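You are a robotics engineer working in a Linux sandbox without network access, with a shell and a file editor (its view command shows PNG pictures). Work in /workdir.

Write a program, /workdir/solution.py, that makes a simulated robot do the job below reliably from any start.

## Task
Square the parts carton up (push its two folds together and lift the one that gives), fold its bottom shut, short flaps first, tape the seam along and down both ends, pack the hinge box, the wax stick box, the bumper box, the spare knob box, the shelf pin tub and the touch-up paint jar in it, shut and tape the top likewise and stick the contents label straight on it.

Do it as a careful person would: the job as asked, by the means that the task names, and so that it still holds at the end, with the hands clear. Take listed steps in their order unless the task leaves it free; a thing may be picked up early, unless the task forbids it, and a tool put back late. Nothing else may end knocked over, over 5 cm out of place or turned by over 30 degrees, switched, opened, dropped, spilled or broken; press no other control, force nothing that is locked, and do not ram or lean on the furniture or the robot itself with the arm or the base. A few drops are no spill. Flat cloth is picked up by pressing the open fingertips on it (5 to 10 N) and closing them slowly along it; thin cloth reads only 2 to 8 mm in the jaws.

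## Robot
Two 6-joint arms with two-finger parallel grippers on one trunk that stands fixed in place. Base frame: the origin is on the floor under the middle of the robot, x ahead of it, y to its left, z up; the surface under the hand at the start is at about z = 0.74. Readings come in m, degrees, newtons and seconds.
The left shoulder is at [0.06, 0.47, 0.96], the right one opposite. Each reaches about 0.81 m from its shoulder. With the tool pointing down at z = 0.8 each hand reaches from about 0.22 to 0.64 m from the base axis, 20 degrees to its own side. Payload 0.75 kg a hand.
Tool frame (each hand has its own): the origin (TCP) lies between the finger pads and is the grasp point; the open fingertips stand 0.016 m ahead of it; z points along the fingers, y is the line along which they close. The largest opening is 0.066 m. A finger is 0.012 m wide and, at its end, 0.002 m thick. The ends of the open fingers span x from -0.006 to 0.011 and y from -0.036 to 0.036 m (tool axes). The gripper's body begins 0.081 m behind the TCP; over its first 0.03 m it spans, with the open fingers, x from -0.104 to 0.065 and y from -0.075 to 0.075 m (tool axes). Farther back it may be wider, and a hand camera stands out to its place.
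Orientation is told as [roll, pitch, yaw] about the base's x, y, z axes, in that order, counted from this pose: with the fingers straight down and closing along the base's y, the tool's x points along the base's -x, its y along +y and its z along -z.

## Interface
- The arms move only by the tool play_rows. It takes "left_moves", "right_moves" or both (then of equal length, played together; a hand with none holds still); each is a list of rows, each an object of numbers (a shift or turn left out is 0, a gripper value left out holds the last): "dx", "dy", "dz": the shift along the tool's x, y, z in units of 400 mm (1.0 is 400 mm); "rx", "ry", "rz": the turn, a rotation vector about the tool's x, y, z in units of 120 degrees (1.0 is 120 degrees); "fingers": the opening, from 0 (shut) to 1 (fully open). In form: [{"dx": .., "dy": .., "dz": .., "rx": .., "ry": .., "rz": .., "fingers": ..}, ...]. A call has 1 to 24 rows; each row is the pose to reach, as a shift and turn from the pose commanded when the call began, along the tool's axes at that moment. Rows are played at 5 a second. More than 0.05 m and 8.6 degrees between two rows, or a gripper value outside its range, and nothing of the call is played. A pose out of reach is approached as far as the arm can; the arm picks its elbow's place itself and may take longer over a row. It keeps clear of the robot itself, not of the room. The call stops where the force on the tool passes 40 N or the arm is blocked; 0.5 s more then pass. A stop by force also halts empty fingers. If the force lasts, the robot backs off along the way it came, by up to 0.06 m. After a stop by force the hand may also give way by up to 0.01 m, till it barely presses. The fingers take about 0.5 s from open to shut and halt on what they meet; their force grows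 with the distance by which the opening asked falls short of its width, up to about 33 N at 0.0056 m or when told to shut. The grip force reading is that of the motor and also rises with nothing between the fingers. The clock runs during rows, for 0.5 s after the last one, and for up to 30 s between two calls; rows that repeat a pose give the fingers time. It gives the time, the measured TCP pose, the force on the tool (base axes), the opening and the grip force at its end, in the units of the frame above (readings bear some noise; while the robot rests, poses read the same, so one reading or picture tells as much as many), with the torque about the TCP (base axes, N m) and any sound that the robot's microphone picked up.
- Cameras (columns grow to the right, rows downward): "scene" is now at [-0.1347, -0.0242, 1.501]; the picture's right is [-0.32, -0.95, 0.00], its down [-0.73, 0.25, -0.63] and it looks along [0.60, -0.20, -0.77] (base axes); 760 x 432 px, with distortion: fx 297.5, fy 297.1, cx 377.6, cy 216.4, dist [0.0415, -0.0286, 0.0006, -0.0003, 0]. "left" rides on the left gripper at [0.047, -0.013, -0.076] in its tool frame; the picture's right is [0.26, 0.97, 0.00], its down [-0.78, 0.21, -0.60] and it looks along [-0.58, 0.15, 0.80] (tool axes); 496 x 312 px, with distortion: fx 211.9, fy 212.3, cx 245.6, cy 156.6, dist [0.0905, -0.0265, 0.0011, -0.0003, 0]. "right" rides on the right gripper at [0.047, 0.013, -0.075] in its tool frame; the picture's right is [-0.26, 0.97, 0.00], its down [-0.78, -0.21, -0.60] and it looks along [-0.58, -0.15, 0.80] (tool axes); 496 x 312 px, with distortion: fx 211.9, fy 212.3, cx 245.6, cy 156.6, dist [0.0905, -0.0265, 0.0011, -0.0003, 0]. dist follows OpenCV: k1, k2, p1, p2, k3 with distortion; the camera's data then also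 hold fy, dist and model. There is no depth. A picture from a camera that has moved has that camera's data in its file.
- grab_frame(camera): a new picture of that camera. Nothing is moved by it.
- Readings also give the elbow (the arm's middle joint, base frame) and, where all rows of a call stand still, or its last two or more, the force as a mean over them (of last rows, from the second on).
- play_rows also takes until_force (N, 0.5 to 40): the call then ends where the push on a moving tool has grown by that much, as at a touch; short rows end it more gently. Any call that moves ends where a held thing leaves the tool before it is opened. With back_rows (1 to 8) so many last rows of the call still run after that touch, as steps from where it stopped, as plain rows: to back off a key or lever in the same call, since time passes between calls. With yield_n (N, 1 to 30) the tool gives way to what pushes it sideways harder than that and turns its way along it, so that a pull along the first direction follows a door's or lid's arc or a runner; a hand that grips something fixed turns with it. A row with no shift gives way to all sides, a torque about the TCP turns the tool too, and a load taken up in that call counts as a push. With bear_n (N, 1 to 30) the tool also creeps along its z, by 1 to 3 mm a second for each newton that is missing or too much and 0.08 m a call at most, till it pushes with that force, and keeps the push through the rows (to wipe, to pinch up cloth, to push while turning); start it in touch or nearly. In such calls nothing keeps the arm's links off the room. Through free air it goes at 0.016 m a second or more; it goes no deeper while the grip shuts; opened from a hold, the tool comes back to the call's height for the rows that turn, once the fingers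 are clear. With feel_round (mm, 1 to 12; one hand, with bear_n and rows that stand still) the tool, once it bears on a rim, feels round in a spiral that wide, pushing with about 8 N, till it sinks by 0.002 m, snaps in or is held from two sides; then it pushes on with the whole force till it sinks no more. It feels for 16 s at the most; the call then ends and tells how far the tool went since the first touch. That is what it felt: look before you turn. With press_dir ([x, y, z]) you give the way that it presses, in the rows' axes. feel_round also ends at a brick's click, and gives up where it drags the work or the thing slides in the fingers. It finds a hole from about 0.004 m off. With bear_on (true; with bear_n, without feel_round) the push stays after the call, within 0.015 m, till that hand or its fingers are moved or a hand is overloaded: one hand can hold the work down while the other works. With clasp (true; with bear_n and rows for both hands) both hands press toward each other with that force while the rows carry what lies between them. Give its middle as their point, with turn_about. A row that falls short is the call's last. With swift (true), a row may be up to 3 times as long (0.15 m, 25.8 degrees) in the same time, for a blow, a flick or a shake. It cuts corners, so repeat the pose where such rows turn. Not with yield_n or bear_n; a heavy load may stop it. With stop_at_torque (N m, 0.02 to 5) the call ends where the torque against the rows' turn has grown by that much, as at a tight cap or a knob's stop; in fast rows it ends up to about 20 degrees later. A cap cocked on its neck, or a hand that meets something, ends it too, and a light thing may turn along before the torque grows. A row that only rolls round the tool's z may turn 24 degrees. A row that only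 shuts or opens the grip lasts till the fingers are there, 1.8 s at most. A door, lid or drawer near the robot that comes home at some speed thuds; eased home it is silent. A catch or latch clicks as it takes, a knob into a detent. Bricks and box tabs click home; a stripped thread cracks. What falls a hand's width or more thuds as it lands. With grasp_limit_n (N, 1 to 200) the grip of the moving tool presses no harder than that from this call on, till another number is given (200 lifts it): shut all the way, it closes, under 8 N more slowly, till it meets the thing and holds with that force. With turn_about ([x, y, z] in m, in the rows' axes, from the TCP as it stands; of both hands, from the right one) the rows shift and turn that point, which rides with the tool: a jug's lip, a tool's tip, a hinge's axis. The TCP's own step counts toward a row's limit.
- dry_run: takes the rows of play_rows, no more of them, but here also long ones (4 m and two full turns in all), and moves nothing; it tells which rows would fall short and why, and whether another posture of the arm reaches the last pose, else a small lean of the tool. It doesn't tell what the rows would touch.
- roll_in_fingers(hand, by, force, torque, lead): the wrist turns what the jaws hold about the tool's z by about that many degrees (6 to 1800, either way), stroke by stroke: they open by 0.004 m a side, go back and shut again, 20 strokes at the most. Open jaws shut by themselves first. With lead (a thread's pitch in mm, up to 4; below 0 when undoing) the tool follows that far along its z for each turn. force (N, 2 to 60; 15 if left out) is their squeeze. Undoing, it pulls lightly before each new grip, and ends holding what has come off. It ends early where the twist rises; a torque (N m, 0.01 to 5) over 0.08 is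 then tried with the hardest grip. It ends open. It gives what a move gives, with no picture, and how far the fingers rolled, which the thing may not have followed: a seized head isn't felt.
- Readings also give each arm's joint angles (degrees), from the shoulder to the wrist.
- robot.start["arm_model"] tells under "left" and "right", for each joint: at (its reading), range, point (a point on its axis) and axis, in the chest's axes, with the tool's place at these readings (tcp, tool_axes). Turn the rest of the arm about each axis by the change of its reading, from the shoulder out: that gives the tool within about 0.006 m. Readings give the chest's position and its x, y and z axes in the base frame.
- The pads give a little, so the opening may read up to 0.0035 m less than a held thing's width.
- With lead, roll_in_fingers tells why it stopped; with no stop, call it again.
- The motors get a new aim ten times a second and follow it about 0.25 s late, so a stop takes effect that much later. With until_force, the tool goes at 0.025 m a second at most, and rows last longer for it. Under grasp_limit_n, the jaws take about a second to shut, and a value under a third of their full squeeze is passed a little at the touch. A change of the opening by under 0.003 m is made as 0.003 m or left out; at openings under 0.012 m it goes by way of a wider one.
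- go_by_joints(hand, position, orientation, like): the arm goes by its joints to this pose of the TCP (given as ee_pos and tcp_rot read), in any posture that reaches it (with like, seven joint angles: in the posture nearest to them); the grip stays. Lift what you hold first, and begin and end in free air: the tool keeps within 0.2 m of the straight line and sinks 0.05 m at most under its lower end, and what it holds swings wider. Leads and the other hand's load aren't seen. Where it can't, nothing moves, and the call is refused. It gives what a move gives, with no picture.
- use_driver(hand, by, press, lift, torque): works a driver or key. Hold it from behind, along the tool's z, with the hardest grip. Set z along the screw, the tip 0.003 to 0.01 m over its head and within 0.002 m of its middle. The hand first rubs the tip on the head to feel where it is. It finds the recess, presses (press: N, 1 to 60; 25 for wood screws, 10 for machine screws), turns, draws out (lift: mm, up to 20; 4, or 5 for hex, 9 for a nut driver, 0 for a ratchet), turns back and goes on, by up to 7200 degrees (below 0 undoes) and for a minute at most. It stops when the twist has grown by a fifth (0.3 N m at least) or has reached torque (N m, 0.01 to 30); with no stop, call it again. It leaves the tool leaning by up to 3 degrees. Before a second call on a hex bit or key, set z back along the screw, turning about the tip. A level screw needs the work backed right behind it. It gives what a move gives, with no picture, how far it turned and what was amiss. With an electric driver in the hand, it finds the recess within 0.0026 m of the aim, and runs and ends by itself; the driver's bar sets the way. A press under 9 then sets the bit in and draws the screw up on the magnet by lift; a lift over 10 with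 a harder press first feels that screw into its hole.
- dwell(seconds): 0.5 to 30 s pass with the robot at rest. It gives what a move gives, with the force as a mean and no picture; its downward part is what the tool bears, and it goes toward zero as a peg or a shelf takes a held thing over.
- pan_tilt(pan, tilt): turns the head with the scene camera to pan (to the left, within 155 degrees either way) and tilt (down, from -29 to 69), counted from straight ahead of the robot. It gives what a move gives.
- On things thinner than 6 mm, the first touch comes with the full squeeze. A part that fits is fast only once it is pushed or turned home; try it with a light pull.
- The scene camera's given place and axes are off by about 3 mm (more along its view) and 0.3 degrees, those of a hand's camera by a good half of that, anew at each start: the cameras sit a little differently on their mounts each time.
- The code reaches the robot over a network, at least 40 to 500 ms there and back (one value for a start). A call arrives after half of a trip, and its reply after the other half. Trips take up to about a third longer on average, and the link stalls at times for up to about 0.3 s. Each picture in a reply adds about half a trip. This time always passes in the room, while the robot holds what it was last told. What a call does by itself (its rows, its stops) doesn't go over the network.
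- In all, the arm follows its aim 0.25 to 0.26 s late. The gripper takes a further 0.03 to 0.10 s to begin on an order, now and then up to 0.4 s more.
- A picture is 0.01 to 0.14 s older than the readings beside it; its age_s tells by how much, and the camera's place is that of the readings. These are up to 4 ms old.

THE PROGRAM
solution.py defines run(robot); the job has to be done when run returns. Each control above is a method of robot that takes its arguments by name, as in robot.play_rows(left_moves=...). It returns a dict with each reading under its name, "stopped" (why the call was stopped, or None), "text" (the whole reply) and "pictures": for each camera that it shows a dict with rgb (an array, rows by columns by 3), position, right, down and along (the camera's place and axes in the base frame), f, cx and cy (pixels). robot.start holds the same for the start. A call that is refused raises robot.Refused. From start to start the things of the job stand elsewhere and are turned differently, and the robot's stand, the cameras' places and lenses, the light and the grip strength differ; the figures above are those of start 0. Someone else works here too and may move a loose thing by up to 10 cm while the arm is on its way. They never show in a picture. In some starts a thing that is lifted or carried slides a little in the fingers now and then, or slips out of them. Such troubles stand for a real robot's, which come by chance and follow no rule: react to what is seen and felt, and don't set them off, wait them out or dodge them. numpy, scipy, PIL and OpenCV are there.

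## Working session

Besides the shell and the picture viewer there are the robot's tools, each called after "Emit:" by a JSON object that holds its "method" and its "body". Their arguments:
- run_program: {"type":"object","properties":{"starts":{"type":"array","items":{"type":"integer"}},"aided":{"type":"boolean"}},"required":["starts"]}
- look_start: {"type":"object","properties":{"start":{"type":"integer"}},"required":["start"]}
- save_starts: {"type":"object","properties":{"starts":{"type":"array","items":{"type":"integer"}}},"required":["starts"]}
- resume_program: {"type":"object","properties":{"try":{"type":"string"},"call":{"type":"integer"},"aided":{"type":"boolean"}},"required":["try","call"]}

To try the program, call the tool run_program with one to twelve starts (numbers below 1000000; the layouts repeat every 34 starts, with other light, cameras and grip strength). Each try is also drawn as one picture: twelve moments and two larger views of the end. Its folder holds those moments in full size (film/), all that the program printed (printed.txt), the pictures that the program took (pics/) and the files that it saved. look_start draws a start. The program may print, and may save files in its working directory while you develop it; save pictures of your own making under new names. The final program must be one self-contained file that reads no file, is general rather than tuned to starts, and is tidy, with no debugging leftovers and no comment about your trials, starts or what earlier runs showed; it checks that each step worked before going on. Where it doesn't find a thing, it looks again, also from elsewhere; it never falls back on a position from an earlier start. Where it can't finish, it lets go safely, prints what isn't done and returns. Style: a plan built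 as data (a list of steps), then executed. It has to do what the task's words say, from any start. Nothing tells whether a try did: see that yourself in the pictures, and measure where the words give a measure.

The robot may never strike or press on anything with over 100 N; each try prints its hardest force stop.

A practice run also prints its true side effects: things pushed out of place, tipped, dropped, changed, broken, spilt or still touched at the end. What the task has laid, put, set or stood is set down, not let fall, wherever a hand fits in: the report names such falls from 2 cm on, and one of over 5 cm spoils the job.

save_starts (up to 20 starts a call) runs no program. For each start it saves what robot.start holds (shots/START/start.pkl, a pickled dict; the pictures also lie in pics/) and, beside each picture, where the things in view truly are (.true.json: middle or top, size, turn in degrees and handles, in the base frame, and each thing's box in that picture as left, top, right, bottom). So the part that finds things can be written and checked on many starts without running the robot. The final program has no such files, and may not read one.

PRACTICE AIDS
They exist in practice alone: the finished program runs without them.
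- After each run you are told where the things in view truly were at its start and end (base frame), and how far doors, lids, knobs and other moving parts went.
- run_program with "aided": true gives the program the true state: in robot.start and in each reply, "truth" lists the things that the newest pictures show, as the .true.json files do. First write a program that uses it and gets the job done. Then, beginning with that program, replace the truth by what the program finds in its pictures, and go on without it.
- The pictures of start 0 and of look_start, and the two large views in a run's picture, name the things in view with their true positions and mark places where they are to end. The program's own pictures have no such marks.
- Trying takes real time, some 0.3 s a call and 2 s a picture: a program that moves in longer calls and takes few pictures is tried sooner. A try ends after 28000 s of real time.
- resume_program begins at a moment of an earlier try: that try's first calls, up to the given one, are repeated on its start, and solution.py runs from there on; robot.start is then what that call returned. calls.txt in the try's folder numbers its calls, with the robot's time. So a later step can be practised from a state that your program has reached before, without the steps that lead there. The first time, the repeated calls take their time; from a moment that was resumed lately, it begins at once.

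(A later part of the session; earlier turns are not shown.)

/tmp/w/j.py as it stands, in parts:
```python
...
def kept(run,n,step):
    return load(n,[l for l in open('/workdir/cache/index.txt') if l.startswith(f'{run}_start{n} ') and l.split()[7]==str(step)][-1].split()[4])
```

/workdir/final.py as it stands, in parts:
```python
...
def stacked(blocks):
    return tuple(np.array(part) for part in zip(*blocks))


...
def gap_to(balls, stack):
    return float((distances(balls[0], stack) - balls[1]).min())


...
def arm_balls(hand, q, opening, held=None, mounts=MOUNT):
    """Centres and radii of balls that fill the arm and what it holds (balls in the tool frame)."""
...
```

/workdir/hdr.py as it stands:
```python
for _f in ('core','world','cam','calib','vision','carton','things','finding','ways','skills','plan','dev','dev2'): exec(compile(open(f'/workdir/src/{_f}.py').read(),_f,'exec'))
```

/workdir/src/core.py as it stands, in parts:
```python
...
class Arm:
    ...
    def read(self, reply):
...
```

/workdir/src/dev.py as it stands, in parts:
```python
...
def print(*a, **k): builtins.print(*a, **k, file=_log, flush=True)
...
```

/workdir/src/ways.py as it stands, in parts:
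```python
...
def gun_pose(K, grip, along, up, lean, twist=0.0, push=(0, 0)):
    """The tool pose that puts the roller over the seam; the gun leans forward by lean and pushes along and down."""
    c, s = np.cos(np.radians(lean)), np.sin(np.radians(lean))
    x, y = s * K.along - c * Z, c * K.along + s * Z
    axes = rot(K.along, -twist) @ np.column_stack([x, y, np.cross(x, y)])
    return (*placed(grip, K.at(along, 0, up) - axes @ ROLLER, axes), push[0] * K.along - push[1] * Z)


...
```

```bash
cd /workdir && cat src/core.py
```

```text
from collections import namedtuple
from functools import lru_cache
from itertools import chain as one_by_one, product

import cv2
import numpy as np
from scipy import ndimage
from scipy.optimize import least_squares, minimize
from scipy.sparse.csgraph import dijkstra
from scipy.spatial.distance import cdist
from scipy.spatial.transform import Rotation

# ---------------------------------------------------------------- geometry

X, Y, Z = np.eye(3)
TABLE = 0.74
DOWN = np.diag([-1.0, 1.0, -1.0])
HANDS = ("left", "right")
OTHER = {"left": "right", "right": "left"}
FULL_OPENING = 0.066


class Trouble(Exception):
    """A step could not be done."""


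class OutOfReach(Trouble):
    """The arm cannot take that pose."""


class Slipped(Trouble):
    """What the hand held has left it."""


class Missing(Trouble):
    """A thing is not where it was."""


def vec(*a):
    return np.array(a, float)


def unit(v):
    return np.asarray(v, float) / np.linalg.norm(v)


def rot(axis, degrees):
    return Rotation.from_rotvec(unit(axis) * np.radians(degrees)).as_matrix()


def turn_of(R):
    """Rotation vector of R, in degrees."""
    return Rotation.from_matrix(R).as_rotvec(degrees=True)


def turned(vector):
    return Rotation.from_rotvec(vector, degrees=True).as_matrix()


def heading(degrees):
    return vec(np.cos(np.radians(degrees)), np.sin(np.radians(degrees)), 0)


def azimuth(v):
    return float(np.degrees(np.arctan2(v[1], v[0])))


def wrap(degrees, period=360.0):
    return (degrees + period / 2) % period - period / 2


def frame(z, y):
    """Tool axes with the fingers along z, closing along y."""
    z = unit(z)
    y = unit(y - np.dot(y, z) * z)
    return np.column_stack([np.cross(y, z), y, z])


def aim(az, down, roll=0.0):
    """Tool axes pointing toward azimuth az and down; at roll 0 the hand camera is underneath."""
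    return rot(Z, az) @ rot(Y, 90 + down) @ rot(Z, roll)


def between(a, b, k):
    return a[0] + (b[0] - a[0]) * k, a[1] @ turned(turn_of(a[1].T @ b[1]) * k)


def steps_needed(a, b, step, turn):
    far = max(np.linalg.norm(b[0] - a[0]) / step, np.linalg.norm(turn_of(a[1].T @ b[1])) / turn)
    return max(1, int(np.ceil(far - 1e-6)))


# ---------------------------------------------------------------- arm kinematics

NOMINAL = {"left": (vec(0.06, 0.47, 0.96), np.eye(3)), "right": (vec(0.06, -0.47, 0.96), np.eye(3))}
MOUNT = dict(NOMINAL)  # where the shoulders truly are; set by the calibration
ELBOW = vec(0.0595, 0.0, 0.3)
UPPER_ARM, ELBOW_LEAN = np.linalg.norm(ELBOW), np.arctan2(ELBOW[0], ELBOW[2])
FOREARM, WRIST_TO_TCP = 0.3, 0.1997
JOINT_RANGE = np.radians([[-175, 175], [-104, 70], [2, 178], [-175, 175], [-105, 126], [-175, 175]])
JOINT_SIGN = {"left": vec(-1, 1, 1, -1, 1, -1), "right": np.ones(6)}
JOINT_FRICTION = np.radians([0.17, 1.0, 0.5, 0.15, 0.23, 0.2])
JOINT_STIFFNESS = vec(170, 230, 200, 60, 110, 25)


def about_z(a):
    c, s = np.cos(a), np.sin(a)
    return np.array([[c, -s, 0], [s, c, 0], [0, 0, 1]])


def about_y(a):
    c, s = np.cos(a), np.sin(a)
    return np.array([[c, 0, s], [0, 1, 0], [-s, 0, c]])


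def chain(hand, q, mounts=MOUNT):
    """Point and axis of each joint, and the tool pose."""
    shoulder, base = mounts[hand]
    R0 = base @ about_z(q[0])
    R1 = R0 @ about_y(q[1])
    R2 = R1 @ about_y(q[2])
    R3 = R2 @ about_z(q[3])
    R = R3 @ about_y(q[4]) @ about_z(q[5])
    elbow = shoulder + R1 @ ELBOW
    wrist = elbow + FOREARM * R2[:, 2]
    points = np.array([shoulder, shoulder, elbow, wrist, wrist, wrist])
    axes = np.array([base[:, 2], R0[:, 1], R0[:, 1], R2[:, 2], R3[:, 1], R[:, 2]])
    return points, axes, (wrist + WRIST_TO_TCP * R[:, 2], R)


def fk(hand, q, mounts=MOUNT):
    return chain(hand, q, mounts)[2]


def ik(hand, p, R, near=None):
    """Joint angles for a tool pose, in the wrist posture nearest to `near`."""
    shoulder, base = MOUNT[hand]
    w = (p - WRIST_TO_TCP * R[:, 2] - shoulder) @ base
    cosine = (w @ w - UPPER_ARM ** 2 - FOREARM ** 2) / (2 * UPPER_ARM * FOREARM)
    if abs(cosine) > 1:
        raise OutOfReach(f"the {hand} arm does not reach {np.round(p, 3)}")
    bend = np.arccos(cosine)
    q0 = np.arctan2(w[1], w[0])
    q1 = (np.arctan2(np.hypot(w[0], w[1]), w[2]) - ELBOW_LEAN
          - np.arctan2(FOREARM * np.sin(bend), UPPER_ARM + FOREARM * cosine))
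    q2 = bend + ELBOW_LEAN
    W = (base @ about_z(q0) @ about_y(q1 + q2)).T @ R
    q3, q4, q5 = np.arctan2(W[1, 2], W[0, 2]), np.arccos(np.clip(W[2, 2], -1, 1)), np.arctan2(W[2, 1], -W[2, 0])
    q = vec(q0, q1, q2, q3, q4, q5)
    if near is None:
        return q
    return min((q, other_wrist(q)), key=lambda s: np.abs(s - near).sum())


def other_wrist(q):
    """The second wrist posture that gives the same tool pose."""
    return vec(*q[:3], q[3] - np.copysign(np.pi, q[3]), -q[4], q[5] - np.copysign(np.pi, q[5]))


def densify(poses, step=0.03, turn=6.5):
    out = [poses[0]]
    for a, b in zip(poses, poses[1:]):
        n = steps_needed(a, b, step, turn)
        out += [between(a, b, (i + 1) / n) for i in range(n)]
    return out


def joints_along(hand, poses, q):
    path = []
    for p, R in poses:
        before, q = q, ik(hand, p, R, near=q)
        if np.abs(q - before).max() > 0.9 or np.any(q < JOINT_RANGE[:, 0]) or np.any(q > JOINT_RANGE[:, 1]):
            raise OutOfReach(f"the {hand} arm's joints cannot follow to {np.round(p, 3)}")
        path.append(q)
    return path


def postures_for(hand, poses):
    """The joint paths that follow all the poses, as (margin, path), best first."""
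    poses, found = densify([pose[:2] for pose in poses]), []
    first = ik(hand, *poses[0])
    for q in (first, other_wrist(first)):
        try:
            path = joints_along(hand, poses, q)
            found.append((min(map(joint_margin, path)), path))
        except OutOfReach:
            pass
    if not found:
        raise OutOfReach(f"the {hand} arm cannot follow the way from {np.round(poses[0][0], 3)}")
    return sorted(found, key=lambda f: -f[0])


def joint_margin(q):
    """Degrees left to the nearest joint limit, full stretch or straight wrist."""
    left = min((q - JOINT_RANGE[:, 0]).min(), (JOINT_RANGE[:, 1] - q).min(), q[2] - ELBOW_LEAN - 0.12, abs(q[4]) - 0.1)
    return float(np.degrees(left))


def joint_torques(hand, q, force, at):
    points, axes, _ = chain(hand, q)
    return np.cross(axes, at - points) @ force


def sag(hand, q, load):
    """How far the soft joints give under the arm's own weight and a load (newtons, place in the tool frame)."""
    points, axes, (p, R) = chain(hand, q)
    own = (joint_torques(hand, q, -5.5 * Z, points[2]) * [0, 1, 0, 0, 0, 0]
           + joint_torques(hand, q, -6.9 * Z, (points[2] + points[3]) / 2) * [0, 1, 1, 0, 0, 0]
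           + joint_torques(hand, q, -8.8 * Z, points[3] + 0.08 * R[:, 2]))
    give = np.radians(own * [0, 0.2, 0.17, 0, 0, 0] + [0, -0.72, -0.58, 0, 0, 0])
    return give + joint_torques(hand, q, -load[0] * Z, p + R @ load[1]) / JOINT_STIFFNESS


# ---------------------------------------------------------------- motion

NO_LOAD = (0.0, np.zeros(3))


def halted(reply):
    return bool(reply["stopped"]) or "now the measured one" in reply["text"]


class Arm:
    """One arm's state. Poses are true ones: the readings corrected by the calibrated joint offsets."""

    def __init__(self, hand, reply):
        self.hand = hand
        self.offset = np.zeros(6)
        self.load = NO_LOAD
        self.point = np.zeros(3)
        self.read(reply)
        self.resync()

    def read(self, reply):
        hand = self.hand
        angles = np.radians(np.delete(reply[hand + "_joint angles"], 2))
        self.angles = angles * JOINT_SIGN[hand]
        self.reading = (np.array(reply[hand + "_ee_pos"], float),
                        Rotation.from_euler("xyz", reply[hand + "_tcp_rot"], degrees=True).as_matrix() @ DOWN)
        self.opening = reply[hand + "_opening"]
        self.force = np.array(reply[hand + "_contact_force"], float)

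    def resync(self):
        """Take the measured pose as the commanded one, as the robot does after a stop."""
        self.sent = self.reading
        self.goal = self.q
        self.trim = np.zeros(6)
        self.push = np.zeros(3)

    @property
    def pose(self):
        (p0, R0), (p1, R1) = fk(self.hand, self.angles, NOMINAL), fk(self.hand, self.angles + self.offset)
        return self.reading[0] + p1 - p0, R1 @ R0.T @ self.reading[1]

    @property
    def q(self):
        rough = self.angles + self.offset
        try:
            fine = ik(self.hand, *self.pose, near=rough)
        except OutOfReach:
            return rough
        return fine if np.abs(fine - rough).max() < 0.006 else rough

    @property
    def target(self):
        return fk(self.hand, self.goal)

    def command(self, q, lead, push):
        """The pose to send so that the soft joints come to q while the tool pushes; lead overcomes their friction."""
        c = q - self.offset - sag(self.hand, q, self.load) + self.trim + lead * JOINT_FRICTION
        p, R = fk(self.hand, q)
        c += joint_torques(self.hand, q, push, p + R @ self.point) / JOINT_STIFFNESS
        c[2] = max(c[2], ELBOW_LEAN + 0.08)
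        return fk(self.hand, np.clip(c, JOINT_RANGE[:, 0] + 0.01, JOINT_RANGE[:, 1] - 0.01), NOMINAL)

    def commands(self, path, start, pushes):
        lead, out = np.zeros(6), []
        for before, q, push in zip([start] + path, path, pushes):
            lead = np.clip(lead + (q - before) / np.radians(0.12), -1, 1)
            out.append(self.command(q, lead, push))
        return out + [out[-1], self.command(path[-1], np.zeros(6), pushes[-1])]


class Rig:
    """Moves both arms and takes pictures."""

    def __init__(self, robot):
        self.robot = robot
        self.arm = {hand: Arm(hand, robot.start) for hand in HANDS}
        self.reply = robot.start
        self.held = {hand: None for hand in HANDS}
        self.camera_fix = {name: np.zeros(6) for name in ("scene",) + HANDS}

    def call(self, name, **arguments):
        reply = getattr(self.robot, name)(**arguments)
        if "left_ee_pos" in reply:
            self.reply = reply
            for arm in self.arm.values():
                arm.read(reply)
        return reply

    def pose(self, hand):
        return self.arm[hand].pose

    def target(self, hand):
        return self.arm[hand].target

    def send(self, poses, fingers, **options):
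        """Play commanded poses (hand: list); False if the robot stopped or fell short."""
        rows = {hand: [] for hand in poses}
        for k in range(len(next(iter(poses.values())))):
            last = {hand: rows[hand][-1] if k else self.arm[hand].sent for hand in poses}
            n = max(steps_needed(last[hand], poses[hand][k], 0.048, 8.3) for hand in poses)
            for hand in poses:
                rows[hand] += [between(last[hand], poses[hand][k], (i + 1) / n) for i in range(n)]
        for first in range(0, len(next(iter(rows.values()))), 24):
            moves = {}
            for hand in rows:
                p0, R0 = self.arm[hand].sent
                moves[hand + "_moves"] = [
                    dict(zip(("dx", "dy", "dz", "rx", "ry", "rz"),
                             np.r_[R0.T @ (p - p0) / 0.4, turn_of(R0.T @ R) / 120].tolist()),
                         **({} if fingers.get(hand) is None else {"fingers": float(fingers[hand])}))
                    for p, R in rows[hand][first:first + 24]]
            reply = self.call("play_rows", **moves, **options)
            for hand in rows:
                if halted(reply):
                    self.arm[hand].resync()
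                else:
                    self.arm[hand].sent = rows[hand][first:first + 24][-1]
            if halted(reply):
                self.check_grips()
                return False
            short = [hand for hand in rows if hand + " hand out of reach" in reply["text"]]
            for hand in short:
                self.arm[hand].resync()
                self.by_joints(hand, self.arm[hand].goal)
            if short:
                return False
        return True

    def follow(self, paths, fingers=None, start=None, pushes=None, **options):
        """Follow joint paths (hand: list of joint vectors) of equal length."""
        poses = {}
        for hand, path in paths.items():
            arm = self.arm[hand]
            push = pushes[hand] if pushes else [np.zeros(3)] * len(path)
            poses[hand] = arm.commands(path, (start or {}).get(hand, arm.goal), push)
            arm.goal, arm.push = path[-1], push[-1]
        return self.send(poses, fingers or {}, **options)

    def trace(self, ways, step=0.03, turn=6.5, fingers=None, **options):
        """Move straight through waypoints, both hands in step. A waypoint is a pose, with or without a force to exert."""
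        dense, pushes = {hand: [] for hand in ways}, {hand: [] for hand in ways}
        last = {hand: (*self.target(hand), self.arm[hand].push) for hand in ways}
        for k in range(len(next(iter(ways.values())))):
            new = {hand: (*ways[hand][k], np.zeros(3))[:3] for hand in ways}
            n = max(max(steps_needed(last[hand], new[hand], step, turn), int(np.linalg.norm(new[hand][2] - last[hand][2]) / 5))
                    for hand in ways)
            for hand in ways:
                dense[hand] += [between(last[hand], new[hand], (i + 1) / n) for i in range(n)]
                pushes[hand] += list(np.linspace(last[hand][2], new[hand][2], n + 1)[1:])
            last = new
        paths = {hand: joints_along(hand, dense[hand], self.arm[hand].goal) for hand in ways}
        return self.follow(paths, fingers, pushes=pushes, **options)

    def go(self, hand, p=None, R=None, fingers=None, **options):
        now = self.target(hand)
        pose = (now[0] if p is None else np.asarray(p, float), now[1] if R is None else R)
        return self.trace({hand: [pose]}, fingers={hand: fingers}, **options)

    def shift(self, hand, by, **options):
        return self.go(hand, self.target(hand)[0] + by, **options)

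    def swing_path(self, hand, q, least=1):
        q0 = self.arm[hand].goal
        n = max(least, int(np.degrees(np.abs(q - q0).max()) / 9) + 1)
        while True:
            path = [q0 + (q - q0) * k / n for k in range(n + 1)]
            poses = [fk(hand, s) for s in path]
            if all(steps_needed(a, b, 0.036, 7.0) == 1 for a, b in zip(poses, poses[1:])):
                return path[1:]
            n += 1 + n // 8

    def swing(self, poses, fingers=None, **options):
        """Move by the joints to poses (hand: pose)."""
        goals = {hand: ik(hand, *pose) for hand, pose in poses.items()}
        n = max(len(self.swing_path(hand, q)) for hand, q in goals.items())
        paths = {hand: self.swing_path(hand, q, n) for hand, q in goals.items()}
        n = max(map(len, paths.values()))
        return self.follow({hand: path + path[-1:] * (n - len(path)) for hand, path in paths.items()}, fingers, **options)

    def by_joints(self, hand, q):
        """Go straight by the joints, also through a straight wrist; None if the robot refuses."""
        arm = self.arm[hand]
        p, R = arm.command(q, np.zeros(6), np.zeros(3))
        like = np.insert(np.degrees(q - arm.offset) * JOINT_SIGN[hand], 2, 0.0)
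        try:
            reply = self.call("go_by_joints", hand=hand, position=p.tolist(), like=like.tolist(),
                              orientation=Rotation.from_matrix(R @ DOWN.T).as_euler("xyz", degrees=True).tolist())
        except self.robot.Refused:
            return None
        arm.sent, arm.goal = (p, R), q
        if halted(reply):
            arm.resync()
            self.check_grips()
        return not halted(reply)

    def check_grips(self):
        for hand in HANDS:
            if self.held[hand] is not None and f"({hand} hand): the held thing left" in self.reply["text"]:
                self.let_go(hand)
                raise Slipped(f"something slipped out of the {hand} hand")

    def let_go(self, hand):
        self.held[hand], self.arm[hand].load, self.arm[hand].point = None, NO_LOAD, np.zeros(3)

    def settle(self, hand, within=0.002, tries=3):
        """In free air: work off what is left between the target and the measured pose."""
        arm = self.arm[hand]
        for attempt in range(tries):
            (p, R), (p1, R1) = arm.pose, arm.target
            if np.linalg.norm(p1 - p) < within and np.linalg.norm(turn_of(R1 @ R.T)) < 0.7:
                break
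            q = arm.q
            arm.trim = np.clip(arm.trim + (0.8 if attempt else 0.6) * (arm.goal - q), -0.05, 0.05)
            if not self.follow({hand: [arm.goal]}, start={hand: q}):
                break

    def grip(self, hand, opening, rows=4, **options):
        """Set the fingers (0 shut, 1 open) and return their opening in metres."""
        self.send({hand: [self.arm[hand].sent] * rows}, {hand: min(opening, 1.0)}, **options)
        return self.arm[hand].opening

    def picture(self, camera):
        view = View(self.call("grab_frame", camera=camera)["pictures"][camera])
        if camera in HANDS:
            view.carry(self.arm[camera].reading, self.pose(camera))
        view.p, view.R = view.adjusted(self.camera_fix[camera])
        return view
```

```bash
cd /workdir && cat src/world.py; cat /tmp/w/j.py; cat /tmp/w/t47.py
```

```text
# ---------------------------------------------------------------- what the arms must keep clear of

def block(centre, size, R=np.eye(3)):
    return np.asarray(centre, float), R, np.asarray(size, float) / 2


def stacked(blocks):
    return tuple(np.array(part) for part in zip(*blocks))


def distances(points, stack):
    """Distance from each point to the nearest of the stacked blocks."""
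    centre, R, half = stack
    beyond = np.abs((points[None] - centre[:, None]) @ R) - half[:, None]
    return (np.sqrt((np.maximum(beyond, 0) ** 2).sum(2)) + np.minimum(beyond.max(2), 0)).min(0)


def gap_to(balls, stack):
    return float((distances(balls[0], stack) - balls[1]).min())


FINGER_BALLS = 16


@lru_cache(256)
def gripper_balls(hand, opening):
    """The gripper as balls (x, y, z, radius) in the tool frame, the fingers' first."""
    finger = [(0.002, 0.0, 0.011, 0.004), (0.002, 0.0, 0.0, 0.006), (0.001, 0.002, -0.015, 0.008), (0.0, 0.004, -0.032, 0.011),
              (-0.006, 0.008, -0.05, 0.013), (0.006, 0.008, -0.05, 0.013), (-0.012, 0.01, -0.068, 0.014), (0.012, 0.01, -0.068, 0.014)]
    balls = [(x, side * (opening / 2 + y), z, r) for x, y, z, r in finger for side in (1, -1)]
    balls += [(x, y, z, 0.008) for x in (-0.025, 0.0, 0.025) for y in np.linspace(-0.067, 0.067, 8) for z in (-0.089, -0.105)]
    balls += [(0.047, -0.013 if hand == "left" else 0.013, -0.088, 0.018), (-0.08, 0.0, -0.105, 0.027), (-0.05, 0.0, -0.13, 0.018),
              (0.0, 0.0, -0.135, 0.036), (0.0, 0.0, -0.17, 0.036)]
    return np.array(balls)


def arm_balls(hand, q, opening, held=None, mounts=MOUNT):
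    """Centres and radii of balls that fill the arm and what it holds (balls in the tool frame)."""
    points, _, (p, R) = chain(hand, q, mounts)
    tool = gripper_balls(hand, round(opening, 3))
    if held is not None:
        tool = np.vstack([tool, held])
    fore = points[3] + np.linspace(0, 1, 8)[:, None] * (points[2] - points[3])
    upper = points[2] + np.linspace(0.2, 0.8, 4)[:, None] * (points[1] - points[2])
    return (np.vstack([p + tool[:, :3] @ R.T, fore, upper]),
            np.r_[tool[:, 3], 0.036, 0.036, 0.036, 0.034, 0.034, 0.04, 0.05, 0.055, [0.045] * 4])


def gap_between(a, b):
    return float((cdist(a[0], b[0]) - a[1][:, None] - b[1]).min())


CAMERA_PLACE = {"left": vec(0.047, -0.013, -0.076), "right": vec(0.047, 0.013, -0.076)}
CAMERA_AXIS = {"left": vec(-0.4, 0.1, 0.91), "right": vec(-0.4, -0.1, 0.91)}
ROBOT_BLOCKS = [block((-0.12, 0, 0.72), (0.6, 1.2, 0.2)), block((-0.17, 0, 1.25), (0.14, 0.14, 0.9)),
                block((0.04, 0.47, 0.85), (0.2, 0.18, 0.1)), block((0.04, -0.47, 0.85), (0.2, 0.18, 0.1))]


ROBOT_STACK = stacked(ROBOT_BLOCKS)


def shortest_way(nodes, free):
    """The cheapest chain of joint vectors from nodes[0] to nodes[1] such that free(a, b) holds for each leg, or None."""
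    nodes = np.array(nodes)
    weighted = nodes * [1.6, 1.8, 1.3, 0.6, 0.7, 0.4]
    cost = cdist(weighted, weighted) + 0.12 + 0.8 * (np.outer(nodes[:, 4], nodes[:, 4]) < 0)
    checked = set()
    for _ in range(600):
        length, before = dijkstra(cost, indices=1, return_predecessors=True)
        if np.isinf(length[0]):
            break
        way = [0]
        while way[-1] != 1:
            way.append(before[way[-1]])
        for a, b in zip(way, way[1:]):
            if (a, b) not in checked and not free(nodes[a], nodes[b]):
                cost[a, b] = cost[b, a] = np.inf
                break
            checked.add((a, b))
        else:
            return list(nodes[way])
    return None


def way_points(hand, start, goal, rng, count):
    """Postures worth passing: above and behind both ends, and others raised between them."""
    found = []
    for q in (start, goal):
        p, R = fk(hand, q)
        for shift in (0.05 * Z, 0.11 * Z, 0.2 * Z, -0.05 * R[:, 2], 0.06 * Z - 0.06 * R[:, 2], 0.13 * Z - 0.1 * R[:, 2]):
            try:
                found.append(ik(hand, p + shift, R, near=q))
            except OutOfReach:
                pass
        found += [q + [0, -0.2, 0, 0, 0, 0], q + [0, -0.45, 0.2, 0, 0, 0]]
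    found += [start + (goal - start) * k + [0, -up, up / 3, 0, 0, 0] for k in (0.3, 0.5, 0.7) for up in (0.2, 0.45)]
    found += [start + (goal - start) * rng.random() + rng.normal(0, 1, 6) * [0.3, 0.25, 0.3, 0.4, 0.4, 0.5] + [0, -0.25, 0, 0, 0, 0]
              for _ in range(count)]
    return [q for q in found if joint_margin(q) > 6]


def best_of(options, ratings, enough):
    """The option with the best least rating; ratings(option) yields them. The search is content with less as it goes on."""
    best = -0.5, None
    for count, option in enumerate(options):
        least = np.inf
        for rating in ratings(option):
            least = min(least, rating)
            if least <= best[0]:
                break
        else:
            best = least, option
        if best[0] >= enough * 0.997 ** count:
            break
    if count > 6 or not isinstance(option, int): print('  best', round(best[0], 4), count)  # DEV
    return best


def places_round(x, y, yaw, reach, turns):
    """Places and yaws near these, the nearest first."""
    options = [(dx, dy, turn) for dx in np.arange(reach[0], reach[1], 0.012) for dy in np.arange(reach[2], reach[3], 0.015) for turn in turns]
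    return [(vec(x + dx, y + dy, TABLE), yaw + turn) for dx, dy, turn in sorted(options, key=lambda o: np.linalg.norm(o * vec(1, 1, 0.003)))]


class Planner(Rig):
    """A rig that knows what stands around it."""

    def __init__(self, robot):
        super().__init__(robot)
        self.things = {"robot": ROBOT_BLOCKS, "bench": [block((0.8, 0, TABLE - 0.05), (1.2, 3.0, 0.1))]}
        self.rng = np.random.default_rng(0)

    def balls(self, hand, q=None, opening=None, as_read=False):
        arm = self.arm[hand]
        q, opening = arm.goal if q is None else q, arm.opening if opening is None else opening
        return arm_balls(hand, q - as_read * arm.offset, opening, self.held[hand], NOMINAL if as_read else MOUNT)

    def look(self, camera):
        view = self.picture(camera)
        balls = [arm_balls(hand, arm.q, arm.opening) for hand, arm in self.arm.items()]
        return Sight(view, [np.concatenate(parts) for parts in zip(*balls)])

    def blocks(self, skip=()):
        return [b for name, group in self.things.items() if name not in skip for b in group]

    def gauge(self, hand, opening=None, skip=(), other=True, more=()):
        """A function of the joint angles: the least distance from the arm to the things and to the other arm.

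        The robot guards its own body by the joints' readings, so that is checked for the readings as well."""
        stack = stacked(self.blocks(skip) + list(more))
        mate_true, mate_read = self.balls(OTHER[hand]), self.balls(OTHER[hand], as_read=True)

        def room(q):
            true, read = self.balls(hand, q, opening), self.balls(hand, q, opening, True)
            least = min(gap_to(true, stack), gap_to(read, ROBOT_STACK))
            least = min(least, (true[0][FINGER_BALLS:, 2] - true[1][FINGER_BALLS:]).min() - TABLE)
            return min(least, gap_between(true, mate_true) - 0.005, gap_between(read, mate_read)) if other else least

        return room

    def rate(self, hand, way, fingers, skip=(), more=()):
        """How much room there is along a way, a degree to a joint's limit counting as 1.5 mm."""
        try:
            margin, path = postures_for(hand, way)[0]
        except OutOfReach:
            return -1.0
        room = self.gauge(hand, fingers * FULL_OPENING, skip, False, more)
        return min(0.0015 * margin, *map(room, path[::-2] + path[:1]))

    @staticmethod
    def reach(hand, way):
        """Like rate, for the joints alone."""
        try:
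            return 0.0015 * postures_for(hand, way)[0][0]
        except OutOfReach:
            return -1.0

    def rate_both(self, ways, fingers, skip=()):
        """Like rate, for both hands moving in step."""
        least = min(self.rate(hand, ways[hand], fingers[hand], skip) for hand in HANDS)
        for poses in zip(*(ways[hand] for hand in HANDS)) if least > 0 else ():
            for as_read in (False, True):
                least = min(least, 0.004 + gap_between(*(self.balls(hand, ik(hand, *pose[:2]), fingers[hand] * FULL_OPENING, as_read)
                                                         for hand, pose in zip(HANDS, poses))))
        return least

    def clearance(self, points, skip=()):
        return float(distances(points, stacked(self.blocks(("bench", "carton") + skip))).min())

    def transfer(self, hand, q, fingers=None):
        """Bring the arm to joint angles q through free air."""
        arm = self.arm[hand]
        if fingers is not None and fingers * FULL_OPENING < arm.opening - 0.003:
            self.grip(hand, fingers, 2)
        room = self.gauge(hand, arm.opening if fingers is None else fingers * FULL_OPENING)
        for count in (0, 30, 80, 80):
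            ends = [(self.balls(hand, s)[0], min(room(s), 0.03) - 0.003) for s in (arm.goal, q)]

            def fits(s):
                centres = self.balls(hand, s)[0]
                return room(s) >= min([0.03] + [least + 0.15 * np.abs(centres - end).max() for end, least in ends])

            def free(a, b):
                n = int(np.abs(self.balls(hand, a)[0] - self.balls(hand, b)[0]).max() / 0.015 + np.abs(a - b).max() / 0.2) + 2
                return all(fits(a + (b - a) * k / n) for k in sorted(range(1, n), key=lambda k: -(k & -k)))

            way = shortest_way([arm.goal, q] + list(filter(fits, way_points(hand, arm.goal, q, self.rng, count))), free)
            if way and all(self.leg(hand, b, fingers) for b in way[1:]):
                return
        raise Trouble(f"the {hand} arm finds no free way")

    def leg(self, hand, q, fingers):
        """Go straight by the joints; where the wrist is nearly straight, rows cannot tell the joints' way."""
        path = self.swing_path(hand, q)
        bent = [abs(s[4]) > 0.2 for s in [self.arm[hand].goal] + path]
        first = 0
        while first < len(path):
            last = first + 1
            if bent[first] and bent[last]:
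                while last < len(path) and bent[last + 1]:
                    last += 1
                went = self.follow({hand: path[first:last]}, {hand: fingers})
            else:
                while last < len(path) and not bent[last] and (last < first + 6 or abs(path[last - 1][4]) < 0.12):
                    last += 1
                went = self.by_joints(hand, path[last - 1])
                if went is None:
                    went = self.follow({hand: path[first:last]}, {hand: fingers})
            if not went or np.abs(self.arm[hand].q - self.arm[hand].goal).max() > 0.3:
                self.arm[hand].goal = self.arm[hand].q
                return False
            first = last
        if fingers is not None and abs(fingers * FULL_OPENING - self.arm[hand].opening) > 0.004:
            self.grip(hand, fingers, 2)
        return True

    def make_ready(self, hand, poses, fingers=None):
        """Go to the first of the poses, in the wrist posture that can follow them all."""
        now = self.arm[hand].goal
        _, path = max(postures_for(hand, poses), key=lambda f: min(f[0], 10) - np.abs(f[1][0] - now).sum())
        self.transfer(hand, path[0], fingers)

    def view_from(self, hand, eye, point):
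        """Take a picture of a point with a hand's camera from about the place `eye`."""
        now, room, options = self.arm[hand].goal, self.gauge(hand, FULL_OPENING), []
        along = unit(point - eye)
        for spin in range(0, 360, 20):
            R = rot(along, spin) @ frame(along, np.cross(Z + 0.01 * X, along)) @ frame(CAMERA_AXIS[hand], Y).T
            try:
                first = ik(hand, eye - R @ CAMERA_PLACE[hand], R)
            except OutOfReach:
                continue
            options += [(np.abs(q - now).sum(), q) for q in (first, other_wrist(first))
                        if joint_margin(q) > 8 and room(q) > 0.025]
        if not options:
            raise OutOfReach(f"the {hand} camera cannot look from {np.round(eye, 2)}")
        self.transfer(hand, min(options, key=lambda option: option[0])[1], 1)
        self.call("dwell", seconds=0.5)
        return self.look(hand)
"""offline job from a kept state: exec, then g=load(start,time)"""
import os,sys
src=open('/workdir/mock.py').read().split("os.makedirs('/tmp/mock'")[0]; exec(src)
os.makedirs('/tmp/mock',exist_ok=True);os.chdir('/tmp/mock')
exec(open('/workdir/hdr.py').read()); import builtins; dprint=print; print=builtins.print
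def load(n,t):
    os.environ['START']=str(n); return job(Mock(n,str(t)))
def kept(run,n,step):
    return load(n,[l for l in open('/workdir/cache/index.txt') if l.startswith(f'{run}_start{n} ') and l.split()[7]==str(step)][-1].split()[4])
exec(open('/tmp/w/j.py').read())
import re
for n in (1,3,4,5,7,8,11,12,14,15):
    T=open(f'/workdir/runs/087_start{n}/log.txt').read()
    for st,nx in ((11,12),(20,21)):
        m=re.search(rf'== {st} .*?(?===|\Z)',T,re.S)
        if not m: continue
        L_=[l for l in m.group(0).split('\n') if re.match(r'\d+ r\(',l)][:20]
        def f(l):
            a=re.match(r'\d+ r\((.*?),(.*?),(.*?)\) lean (\S+) e\[(.*?)\] F\[(.*?)\] o(.*)',l); return f"{a[1]},{a[3]}/{a[5].split()[2][:-1]}"
        try:
            g=kept('087',n,st-1); K=g.carton; path=[ik(R,*p[:2]) for p in sum(tape_ways(K,GUN_GRIP),[])]
            el=np.degrees([q[2]-ELBOW_LEAN for q in path[13:18]]).round()
        except Exception as e: el=e
        print(n,st,' '.join(f(L_[i]) for i in (2,3,4,12,13,14,15) if i<len(L_)),'F',[re.search(r'F\[\s*(\S+)',l)[1] for l in L_[13:18]],el,'STOP'*('40 N' in m.group(0)),re.findall(r'tape (\[.*\])',m.group(0))[:2])
```

```bash
cd /workdir && python3 /tmp/w/t47.py 2>&1 | tail -30; awk '/^== 20 /,/^== 21 /' runs/087_start5/log.txt | cut -c1-220 | head -70
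```

```text
1 11 142,-63/-3 136,-61/-2 135,-16/-4 -150,-9/6 -133,-23/-12 -132,-63/-2 -157,-64/-3 F ['-10.', '-9.', '-6.', '-14.', '-1.'] [60. 61. 57. 64. 72.]  []
3 11 138,-66/-4 134,-67/-3 134,-24/-7 -149,-11/7 -135,-29/-10 -136,-72/-0 -160,-68/1 F ['-7.', '1.', '4.', '1.', '-0.'] [70. 71. 67. 73. 80.]  ['[0.8, 0.8, 0.8, 0.8, 0.8, 0.2, 0.0]', '[0.8, 0.8, 0.9, 0.8, 0.8, 0.2, 0.0]']
3 20 139,-49/-4 134,-48/-2 134,-25/-3 -150,-9/10 -136,-27/-11 -136,-52/-0 -160,-48/3 F ['-7.', '5.', '2.', '-8.', '3.'] [64. 61. 57. 66. 80.]  ['[0.9, 0.8, 0.8, 0.8, 0.8, 0.8, 0.9]', '[0.7, 0.8, 0.7, 0.7, 0.8, 0.8, 0.8]']
4 11 141,-65/-5 134,-62/-0 134,-15/-2 -147,-10/6 -135,-26/-10 -135,-67/-1 -157,-62/1 F ['-8.', '3.', '4.', '5.', '-9.'] [67. 68. 64. 70. 77.]  ['[0.8, 0.8, 0.8, 0.8, 0.8, 0.1, -0.0]', '[0.8, 0.8, 0.8, 0.8, 0.8, 0.1, -0.0]']
4 20 141,-48/-3 135,-48/-2 135,-22/-6 -149,-9/7 -136,-25/-8 -135,-48/2 -159,-48/-0 F ['-2.', '2.', '1.', '-5.', '-8.'] [65. 61. 57. 66. 80.]  ['[0.7, 0.8, 0.8, 0.8, 0.8, 0.8, 0.8]', '[0.8, 0.8, 0.8, 0.8, 0.8, 0.8, 0.8]']
5 11 139,-65/-4 132,-62/1 131,-13/-2 -146,-9/4 -131,-20/-7 -131,-65/-0 -157,-60/3 F ['0.', '5.', '-5.', '-13.', '1.'] [68. 69. 65. 71. 78.]  ['[0.8, 0.8, 0.8, 0.8, 0.8, 0.1, 0.0]', '[0.8, 0.8, 0.8, 0.9, 0.8, 0.2, 0.0]']
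5 20 139,-45/-4 134,-47/-1 134,-21/-2 -148,-7/7 -135,-24/-9 -136,-51/-1 -162,-50/-2 F ['1.', '6.', '4.', '14.', '12.'] [53. 50. 44. 55. 71.] STOP ['[0.8, 0.8, 0.8, 0.8, 0.8, 0.8, 0.8]', '[0.7, 0.7, 0.7, 0.7, 0.8, 0.7, 0.7]']
7 11 140,-64/-4 134,-62/-1 134,-16/-2 -149,-9/7 -135,-24/-9 -135,-67/-1 -159,-65/-1 F ['-10.', '3.', '7.', '5.', '-12.'] [61. 62. 58. 64. 72.]  ['[0.8, 0.8, 0.8, 0.8, 0.8, 0.1, 0.0]', '[0.9, 0.8, 0.8, 0.8, 0.8, 0.2, 0.0]']
7 20 142,-47/-1 135,-48/-2 134,-20/-5 -149,-10/5 -136,-23/-7 -136,-48/1 -156,-46/-1 F ['-5.', '-1.', '1.', '-3.', '-7.'] [61. 58. 54. 63. 77.]  ['[0.8, 0.8, 0.8, 0.8, 0.8, 0.9, 0.9]', '[0.7, 0.7, 0.6, 0.7, 0.8, 0.7, 0.8]']
8 11 140,-61/3 133,-65/-1 133,-19/-2 -147,-9/7 -139,-27/-8 -138,-70/0 -157,-66/-1 F ['-17.', '-7.', '8.', '-10.', '-5.'] [61. 62. 58. 64. 72.]  ['[0.8, 0.8, 0.8, 0.8, 0.8, 0.2, 0.0]', '[0.8, 0.8, 0.8, 0.8, 0.8, 0.2, -0.0]']
8 20 138,-47/-3 135,-49/-1 134,-23/-3 -148,-10/5 -136,-20/-5 -137,-48/2 -156,-46/0 F ['-9.', '5.', '8.', '-1.', '-7.'] [62. 58. 54. 63. 77.]  ['[0.7, 0.8, 0.8, 0.8, 0.8, 0.8, 0.8]', '[0.8, 0.7, 0.7, 0.7, 0.8, 0.8, 0.8]']
11 11 141,-62/-1 134,-66/-3 133,-16/-4 -146,-7/9 -136,-24/-10 -137,-66/-0 -156,-62/-1 F ['-13.', '2.', '7.', '-11.', '-8.'] [32. 34. 26. 38. 49.]  ['[0.8, 0.8, 0.8, 0.8, 0.8, 0.1, 0.0]', '[0.8, 0.8, 0.8, 0.8, 0.8, 0.2, 0.0]']
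11 20 139,-45/-1 134,-47/-2 134,-18/-4 -150,-7/8 -136,-25/-10 -136,-45/2 -159,-43/1 F ['-6.', '-2.', '-7.', '4.', '3.'] [62. 59. 54. 64. 78.]  ['[0.7, 0.7, 0.7, 0.7, 0.7, 0.8, 0.9]', '[0.8, 0.7, 0.7, 0.7, 0.8, 0.8, 0.8]']
12 11 143,-62/1 135,-63/-2 135,-22/-5 -145,-12/5 -134,-28/-7 -133,-68/3 -156,-65/5 F ['-2.', '3.', '10.', '-3.', '-2.'] [65. 66. 62. 68. 76.]  ['[0.8, 0.8, 0.8, 0.8, 0.8, 0.1, 0.0]', '[0.8, 0.8, 0.8, 0.8, 0.8, 0.2, -0.0]']
12 20 142,-46/-2 136,-48/-2 136,-22/-4 -148,-8/11 -133,-24/-9 -134,-49/2 -152,-46/1 F ['-8.', '-7.', '4.', '-7.', '-0.'] [63. 60. 55. 65. 78.]  ['[0.8, 0.7, 0.7, 0.8, 0.8, 0.8, 0.8]', '[0.7, 0.7, 0.7, 0.6, 0.7, 0.7, 0.7]']
14 11 142,-64/-2 135,-60/-0 135,-27/-1 -147,-11/5 -134,-35/-12 -135,-74/-1 -163,-72/1 F ['-7.', '7.', '-3.', '-12.', '-5.'] [68. 69. 65. 71. 78.]  ['[0.9, 0.8, 0.8, 0.8, 0.8, 0.1, 0.0]', '[0.0, -0.0, -0.0, 0.4, 0.9, 0.2, -0.0]']
14 20 142,-49/-2 136,-53/-2 137,-33/-7 -150,-8/11 -133,-35/-15 -134,-59/-3 -156,-55/-1 F ['-13.', '10.', '10.', '14.', '13.'] [56. 52. 47. 58. 73.] STOP ['[0.8, 0.8, 0.8, 0.8, 0.8, 0.9, 0.8]', '[0.7, 0.7, 0.7, 0.3, 0.7, 0.7, 0.7]']
15 11 140,-65/-2 133,-64/-3 133,-19/-6 -152,-10/6 -134,-25/-10 -134,-65/0 -155,-59/2 F ['-13.', '2.', '1.', '1.', '-6.'] [62. 63. 58. 65. 73.]  ['[0.7, 0.7, 0.8, 0.8, 0.8, 0.1, 0.0]', '[0.8, 0.8, 0.8, 0.9, 0.9, 0.2, 0.0]']
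15 20 139,-46/-1 132,-45/-1 132,-17/-4 -152,-10/7 -138,-25/-9 -138,-46/3 -159,-45/1 F ['-1.', '-5.', '-7.', '11.', '4.'] [57. 54. 49. 59. 74.] STOP ['[0.7, 0.7, 0.8, 0.8, 0.8, 0.8, 0.8]', '[0.7, 0.7, 0.6, 0.6, 0.7, 0.7, 0.7]']
== 20 tape the top t=1371 real 1196
#640 see carton at [ 0.37  -0.125] -68.5 sh 0 fl [85. 51.] err [ 1. -2. -0.] -0.0 sh 0.7 true 88 87 48 50 [0.97]
#641 see carton at [ 0.37  -0.125] -68.5 sh 1 fl [85. 51.] err [ 1. -2. -0.] 0.0 sh 1.0 true 88 87 48 50 [0.94]
#649 see tape gun  [0.79 0.97]
  tilt 8
   !! call 653 gap 137 margin 3
#654 see tape gun [ 2. -1.] -1 [0.81 0.97]
  tilt 8
   !! call 655 gap 137 margin 3
#656 see tape gun [-2. -3.] -1 [0.67]
  tilt 8
   !! call 657 gap 134 margin 3
   !! call 658 gap 130 margin 4
#658 gun r p[ 0.54  -0.674  0.771] e[-2.  0. -1.] dq[-0.   0.1  0.2 -0.1 -0.2 -0.2] F[-4.  1. -0.] o0.0466
  gun 0.0232 23.0
   !! call 660 gap 131 margin 4
#660  r p[ 0.539 -0.668  0.777] e[-2.  1. -6.] dq[ 0.   0.4  0.4 -0.2  0.3  0.2] F[10. -3. -3.] o0.0222
   true   [0.0507 0.     0.0009] [ 0.  -0.5  0. ]
#662  r p[ 0.54  -0.586  0.824] e[-1. -1. -1.] dq[-0.2 -0.3  0.5  0.2  0.6 -0.7] F[-6. -1.  0.] o0.0218
   true   [0.0503 0.     0.0012] [-0.  -2.9 -0. ]
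#663  r p[ 0.54  -0.585  0.88 ] e[-1. -1. -5.] dq[-0.1  0.6 -0.2  0.3  0.1 -0.7] F[ 4. -0. -7.] o0.0218
   true   [0.0504 0.     0.0016] [ 0.  -2.6 -0. ]
#670 see carton at [ 0.37  -0.125] -68.5 sh 1 fl [87. 51.] err [-0. -2. -0.] 0.2 sh 1.4 true 87 48 50 [0.95]
#672 see carton at [ 0.371 -0.125] -68.4 sh 1 fl [89. 51.] err [ 1. -2. -0.] 0.1 sh 1.0 true 88 87 48 50 [0.95]
#674 press l p[ 0.339 -0.049  0.862] e[-2.  2.  4.] dq[-0.1 -0.7  0.5  0.5  0.3 -0.6] F[ 0. -0. 18.] o0.0645
#674  C[0.451, -0.091, 0.792] y-68 t90 lb=90 lt=90 bt=90 ft=90 lw=90 
#675 see carton at [ 0.37  -0.123] -68.0 sh -0 fl [90. 90.] err [-0.  0. -0.] 0.5 sh 0.4 true 90 90 90 [0.98]
  gun grip [0.0534 0.     0.0039] [ 0.  -0.1 -0. ] 0.68
   true   [0.0533 0.     0.0042] [ 0.  -2.7  0. ]
680 r(170,6,-7) lean -60 e[-1. -1. -3.] F[-0.  0. -5.] o0.0218
681 r(160,7,-36) lean -60 e[-1. -1. -2.] F[ 0.  1. -2.] o0.0218
682 r(139,6,-45) lean -60 e[-2. -2. -4.] F[-0. -0. -4.] o0.0218
   >> 684 ['heard: rip']
684 r(134,5,-47) lean -59 e[ 0. -0. -1.] F[ 8.  2. -5.] o0.0218
   >> 685 ['heard: rip']
685 r(134,2,-21) lean -56 e[-2. -1. -2.] F[ 4.  0. -6.] o0.0221
686 r(150,3,13) lean -38 e[ 0. -1. -2.] F[-2. -2. -4.] o0.0221
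687 r(113,7,25) lean 1 e[1. 1. 1.] F[-1. -1. -4.] o0.0218
   >> 688 ['heard: rip']
688 r(112,2,13) lean 0 e[1. 0. 1.] F[1. 2. 5.] o0.0218
   >> 689 ['heard: rip, rip']
689 r(34,3,12) lean 5 e[2. 1. 0.] F[1. 1. 0.] o0.0218
#694 press l p[ 0.404 -0.023  0.853] e[-2.  2. -1.] dq[ 0.  -0.1  0.3  0.4  0.3 -0.6] F[-2.  3. 14.] o0.0
#694  C[0.451, -0.091, 0.792] y-68 t90 lb=90 fb=90 lt=90 ft=90 bt=90 lw=90 
  gun grip [ 0.0533  0.     -0.0001] [-0. -1. -0.] 0.65
   true   [0.0534 0.     0.0037] [-0.   0.1 -0. ]
   >> 697 ['heard: rip, rip, rip']
697 r(-105,1,13) lean 10 e[ 2.  1. -0.] F[ 2. -0.  0.] o0.0218
698 r(-115,4,29) lean 24 e[1. 1. 2.] F[ 2. -0. -3.] o0.0218
699 r(-150,2,23) lean 55 e[0. 0. 8.] F[ 8. -4. -3.] o0.0218
700 r(-148,2,-7) lean 65 e[0. 1. 7.] F[12. -5. -2.] o0.0218
   >> 703 ['heard: rip']
703 r(-135,-1,-24) lean 64 e[ 1.  1. -9.] F[ 1. -2. -5.] o0.0222
   >> 704 ['heard: rip']
704 r(-136,1,-51) lean 64 e[ 2.  1. -1.] F[ 6. -4. -2.] o0.0224
705 r(-162,-2,-50) lean 58 e[-1. -0. -2.] F[ 4. -2. -4.] o0.0224
   >> 706 ['stopped in row 5 (right hand): the force on the tool passed its limit at 40 N (the readings are from after the stop); the commanded pose is now the me']
706 r(-153,-11,-81) lean 55 e[0. 0. 0.] F[14. -7. -2.] o0.0224
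   >> 707 ['stopped in row 5 (right hand): the force on the tool passed its limit at 40 N (the readings are from after the stop); the commanded pose is now the me']
707 r(-148,-11,-89) lean 53 e[-0. -0.  0.] F[12. -7. -1.] o0.0222
708 r(-171,4,39) lean 16 e[-2. -0.  8.] F[-0.  2. -6.] o0.0222
   >> 709 ['heard: snap']
709 r(-172,3,80) lean 7 e[-4. -1.  8.] F[-2.  3. -6.] o0.0222
  tilt 8
  gun grip [0.0494 0.     0.0062] [ 0.  -2.2  0. ] 0.66
   true   [0.0482 0.     0.002 ] [ 0.  -4.7  0. ]
  tilt 8
   !! call 720 gap 124 margin 4
#720  r p[ 0.531 -0.667  0.78 ] e[-4.  2. -3.] dq[-0.1  0.4 -0.1  0.8 -1.1  0.6] F[ 6. -2.  1.] o0.0218
   !! call 721 gap 132 margin 4
```

```bash
cd /workdir && cat > /tmp/w/t48.py <<'E'
exec(open('/tmp/w/j.py').read())
for n in (3,4,5,7,8,11,12,14,15):
    g=kept('087',n,19); K=g.carton
    low=True; tail,start,end,twist=(0.043,-60,66,14)
    old=[(-0.148, -0.014, end, twist / 2),(-0.134, -0.014, end, twist / 2),(-0.134, -tail - 0.003, end, twist),(-0.155, -tail, end - 5, twist), (-0.16, -0.025, 50, twist / 2), (-0.16, 0, 35), (-0.16, 0.03, 20)]
    new=old[:3]+[(-.146,-tail,end-10,twist),(-.152,-.03,42,twist/2),(-.156,-.005,30),(-.16,.03,20)]
    out=[]
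    for w in (old,new):
        qs=[ik(R,*gun_pose(K,GUN_GRIP,*p)[:2]) for p in w]
        out.append(np.degrees([q[2]-ELBOW_LEAN for q in qs]).round())
        out.append(round(min(gap_to(arm_balls(R,q,.022,GUN_HELD),stacked(ROBOT_BLOCKS)) for q in qs),3))
    print(n,K.centre[:2].round(3),round(K.yaw),*out)
E
python3 /tmp/w/t48.py; grep -h -A1 "^  best" runs/087_start{5,11,14,15}/log.txt | cut -c1-150 | head -120 | paste -sd' ' | sed 's/--/\n/g' | head -70
```

```text
3 [ 0.39  -0.125] -63 [60. 64. 61. 57. 66. 80. 88.] 0.024 [60. 64. 61. 63. 74. 84. 88.] 0.024
4 [ 0.392 -0.126] -64 [60. 65. 61. 57. 66. 80. 88.] 0.025 [60. 65. 61. 63. 74. 84. 88.] 0.025
5 [ 0.37  -0.126] -69 [48. 53. 50. 44. 55. 71. 81.] 0.025 [48. 53. 50. 52. 64. 76. 81.] 0.025
7 [ 0.391 -0.125] -64 [57. 61. 58. 54. 63. 77. 86.] 0.026 [57. 61. 58. 60. 71. 82. 86.] 0.026
8 [ 0.393 -0.127] -64 [57. 62. 58. 54. 63. 77. 86.] 0.026 [57. 62. 58. 60. 71. 82. 86.] 0.026
11 [ 0.405 -0.125] -64 [58. 62. 59. 54. 64. 78. 86.] 0.029 [58. 62. 59. 60. 72. 82. 86.] 0.029
12 [ 0.393 -0.126] -64 [59. 63. 60. 55. 65. 78. 87.] 0.027 [59. 63. 60. 61. 72. 83. 87.] 0.027
14 [ 0.393 -0.111] -64 [51. 56. 52. 47. 58. 73. 82.] 0.026 [51. 56. 52. 54. 66. 77. 82.] 0.026
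15 [ 0.404 -0.125] -66 [52. 57. 54. 49. 59. 74. 83.] 0.031 [52. 57. 54. 55. 67. 78. 83.] 0.031
  best 0.0032 279   goal [ 0.402 -0.335  0.74 ] -72 
   best 0.013 45   goal [ 0.354 -0.14   0.877] -64 
   best 0.016 14   goal [0.348 0.    0.792] -84 
   best 0.0096 127   goal [ 0.366 -0.125  0.792] -68 
   best 0.0063 217   goal [ 0.354 -0.305  0.74 ] -96 
   best 0.02 0   goal [ 0.378 -0.125  0.877] -64 
   best -0.5 244 Trouble: there is no place for the carton that both hands can reach 
   best 0.0191 0   goal [0.36  0.    0.792] -78 
   best 0.0149 28   goal [ 0.402 -0.125  0.792] -64 
   best 0.0127 0   goal [ 0.39  -0.305  0.74 ] -90 
   best 0.0176 0   goal [ 0.378 -0.125  0.877] -64 
   best 0.0177 0   goal [0.36  0.    0.792] -78 
   best 0.0131 23   goal [ 0.39  -0.11   0.792] -64 
   best -0.5 215 Trouble: there is no place for the carton that both hands can reach 
   best 0.0091 135   goal [ 0.354 -0.275  0.74 ] -96 
   best 0.02 0   goal [ 0.378 -0.125  0.877] -64 
   best 0.0191 0   goal [0.36  0.    0.792] -78 
   best 0.0153 28   goal [ 0.402 -0.125  0.792] -64
```

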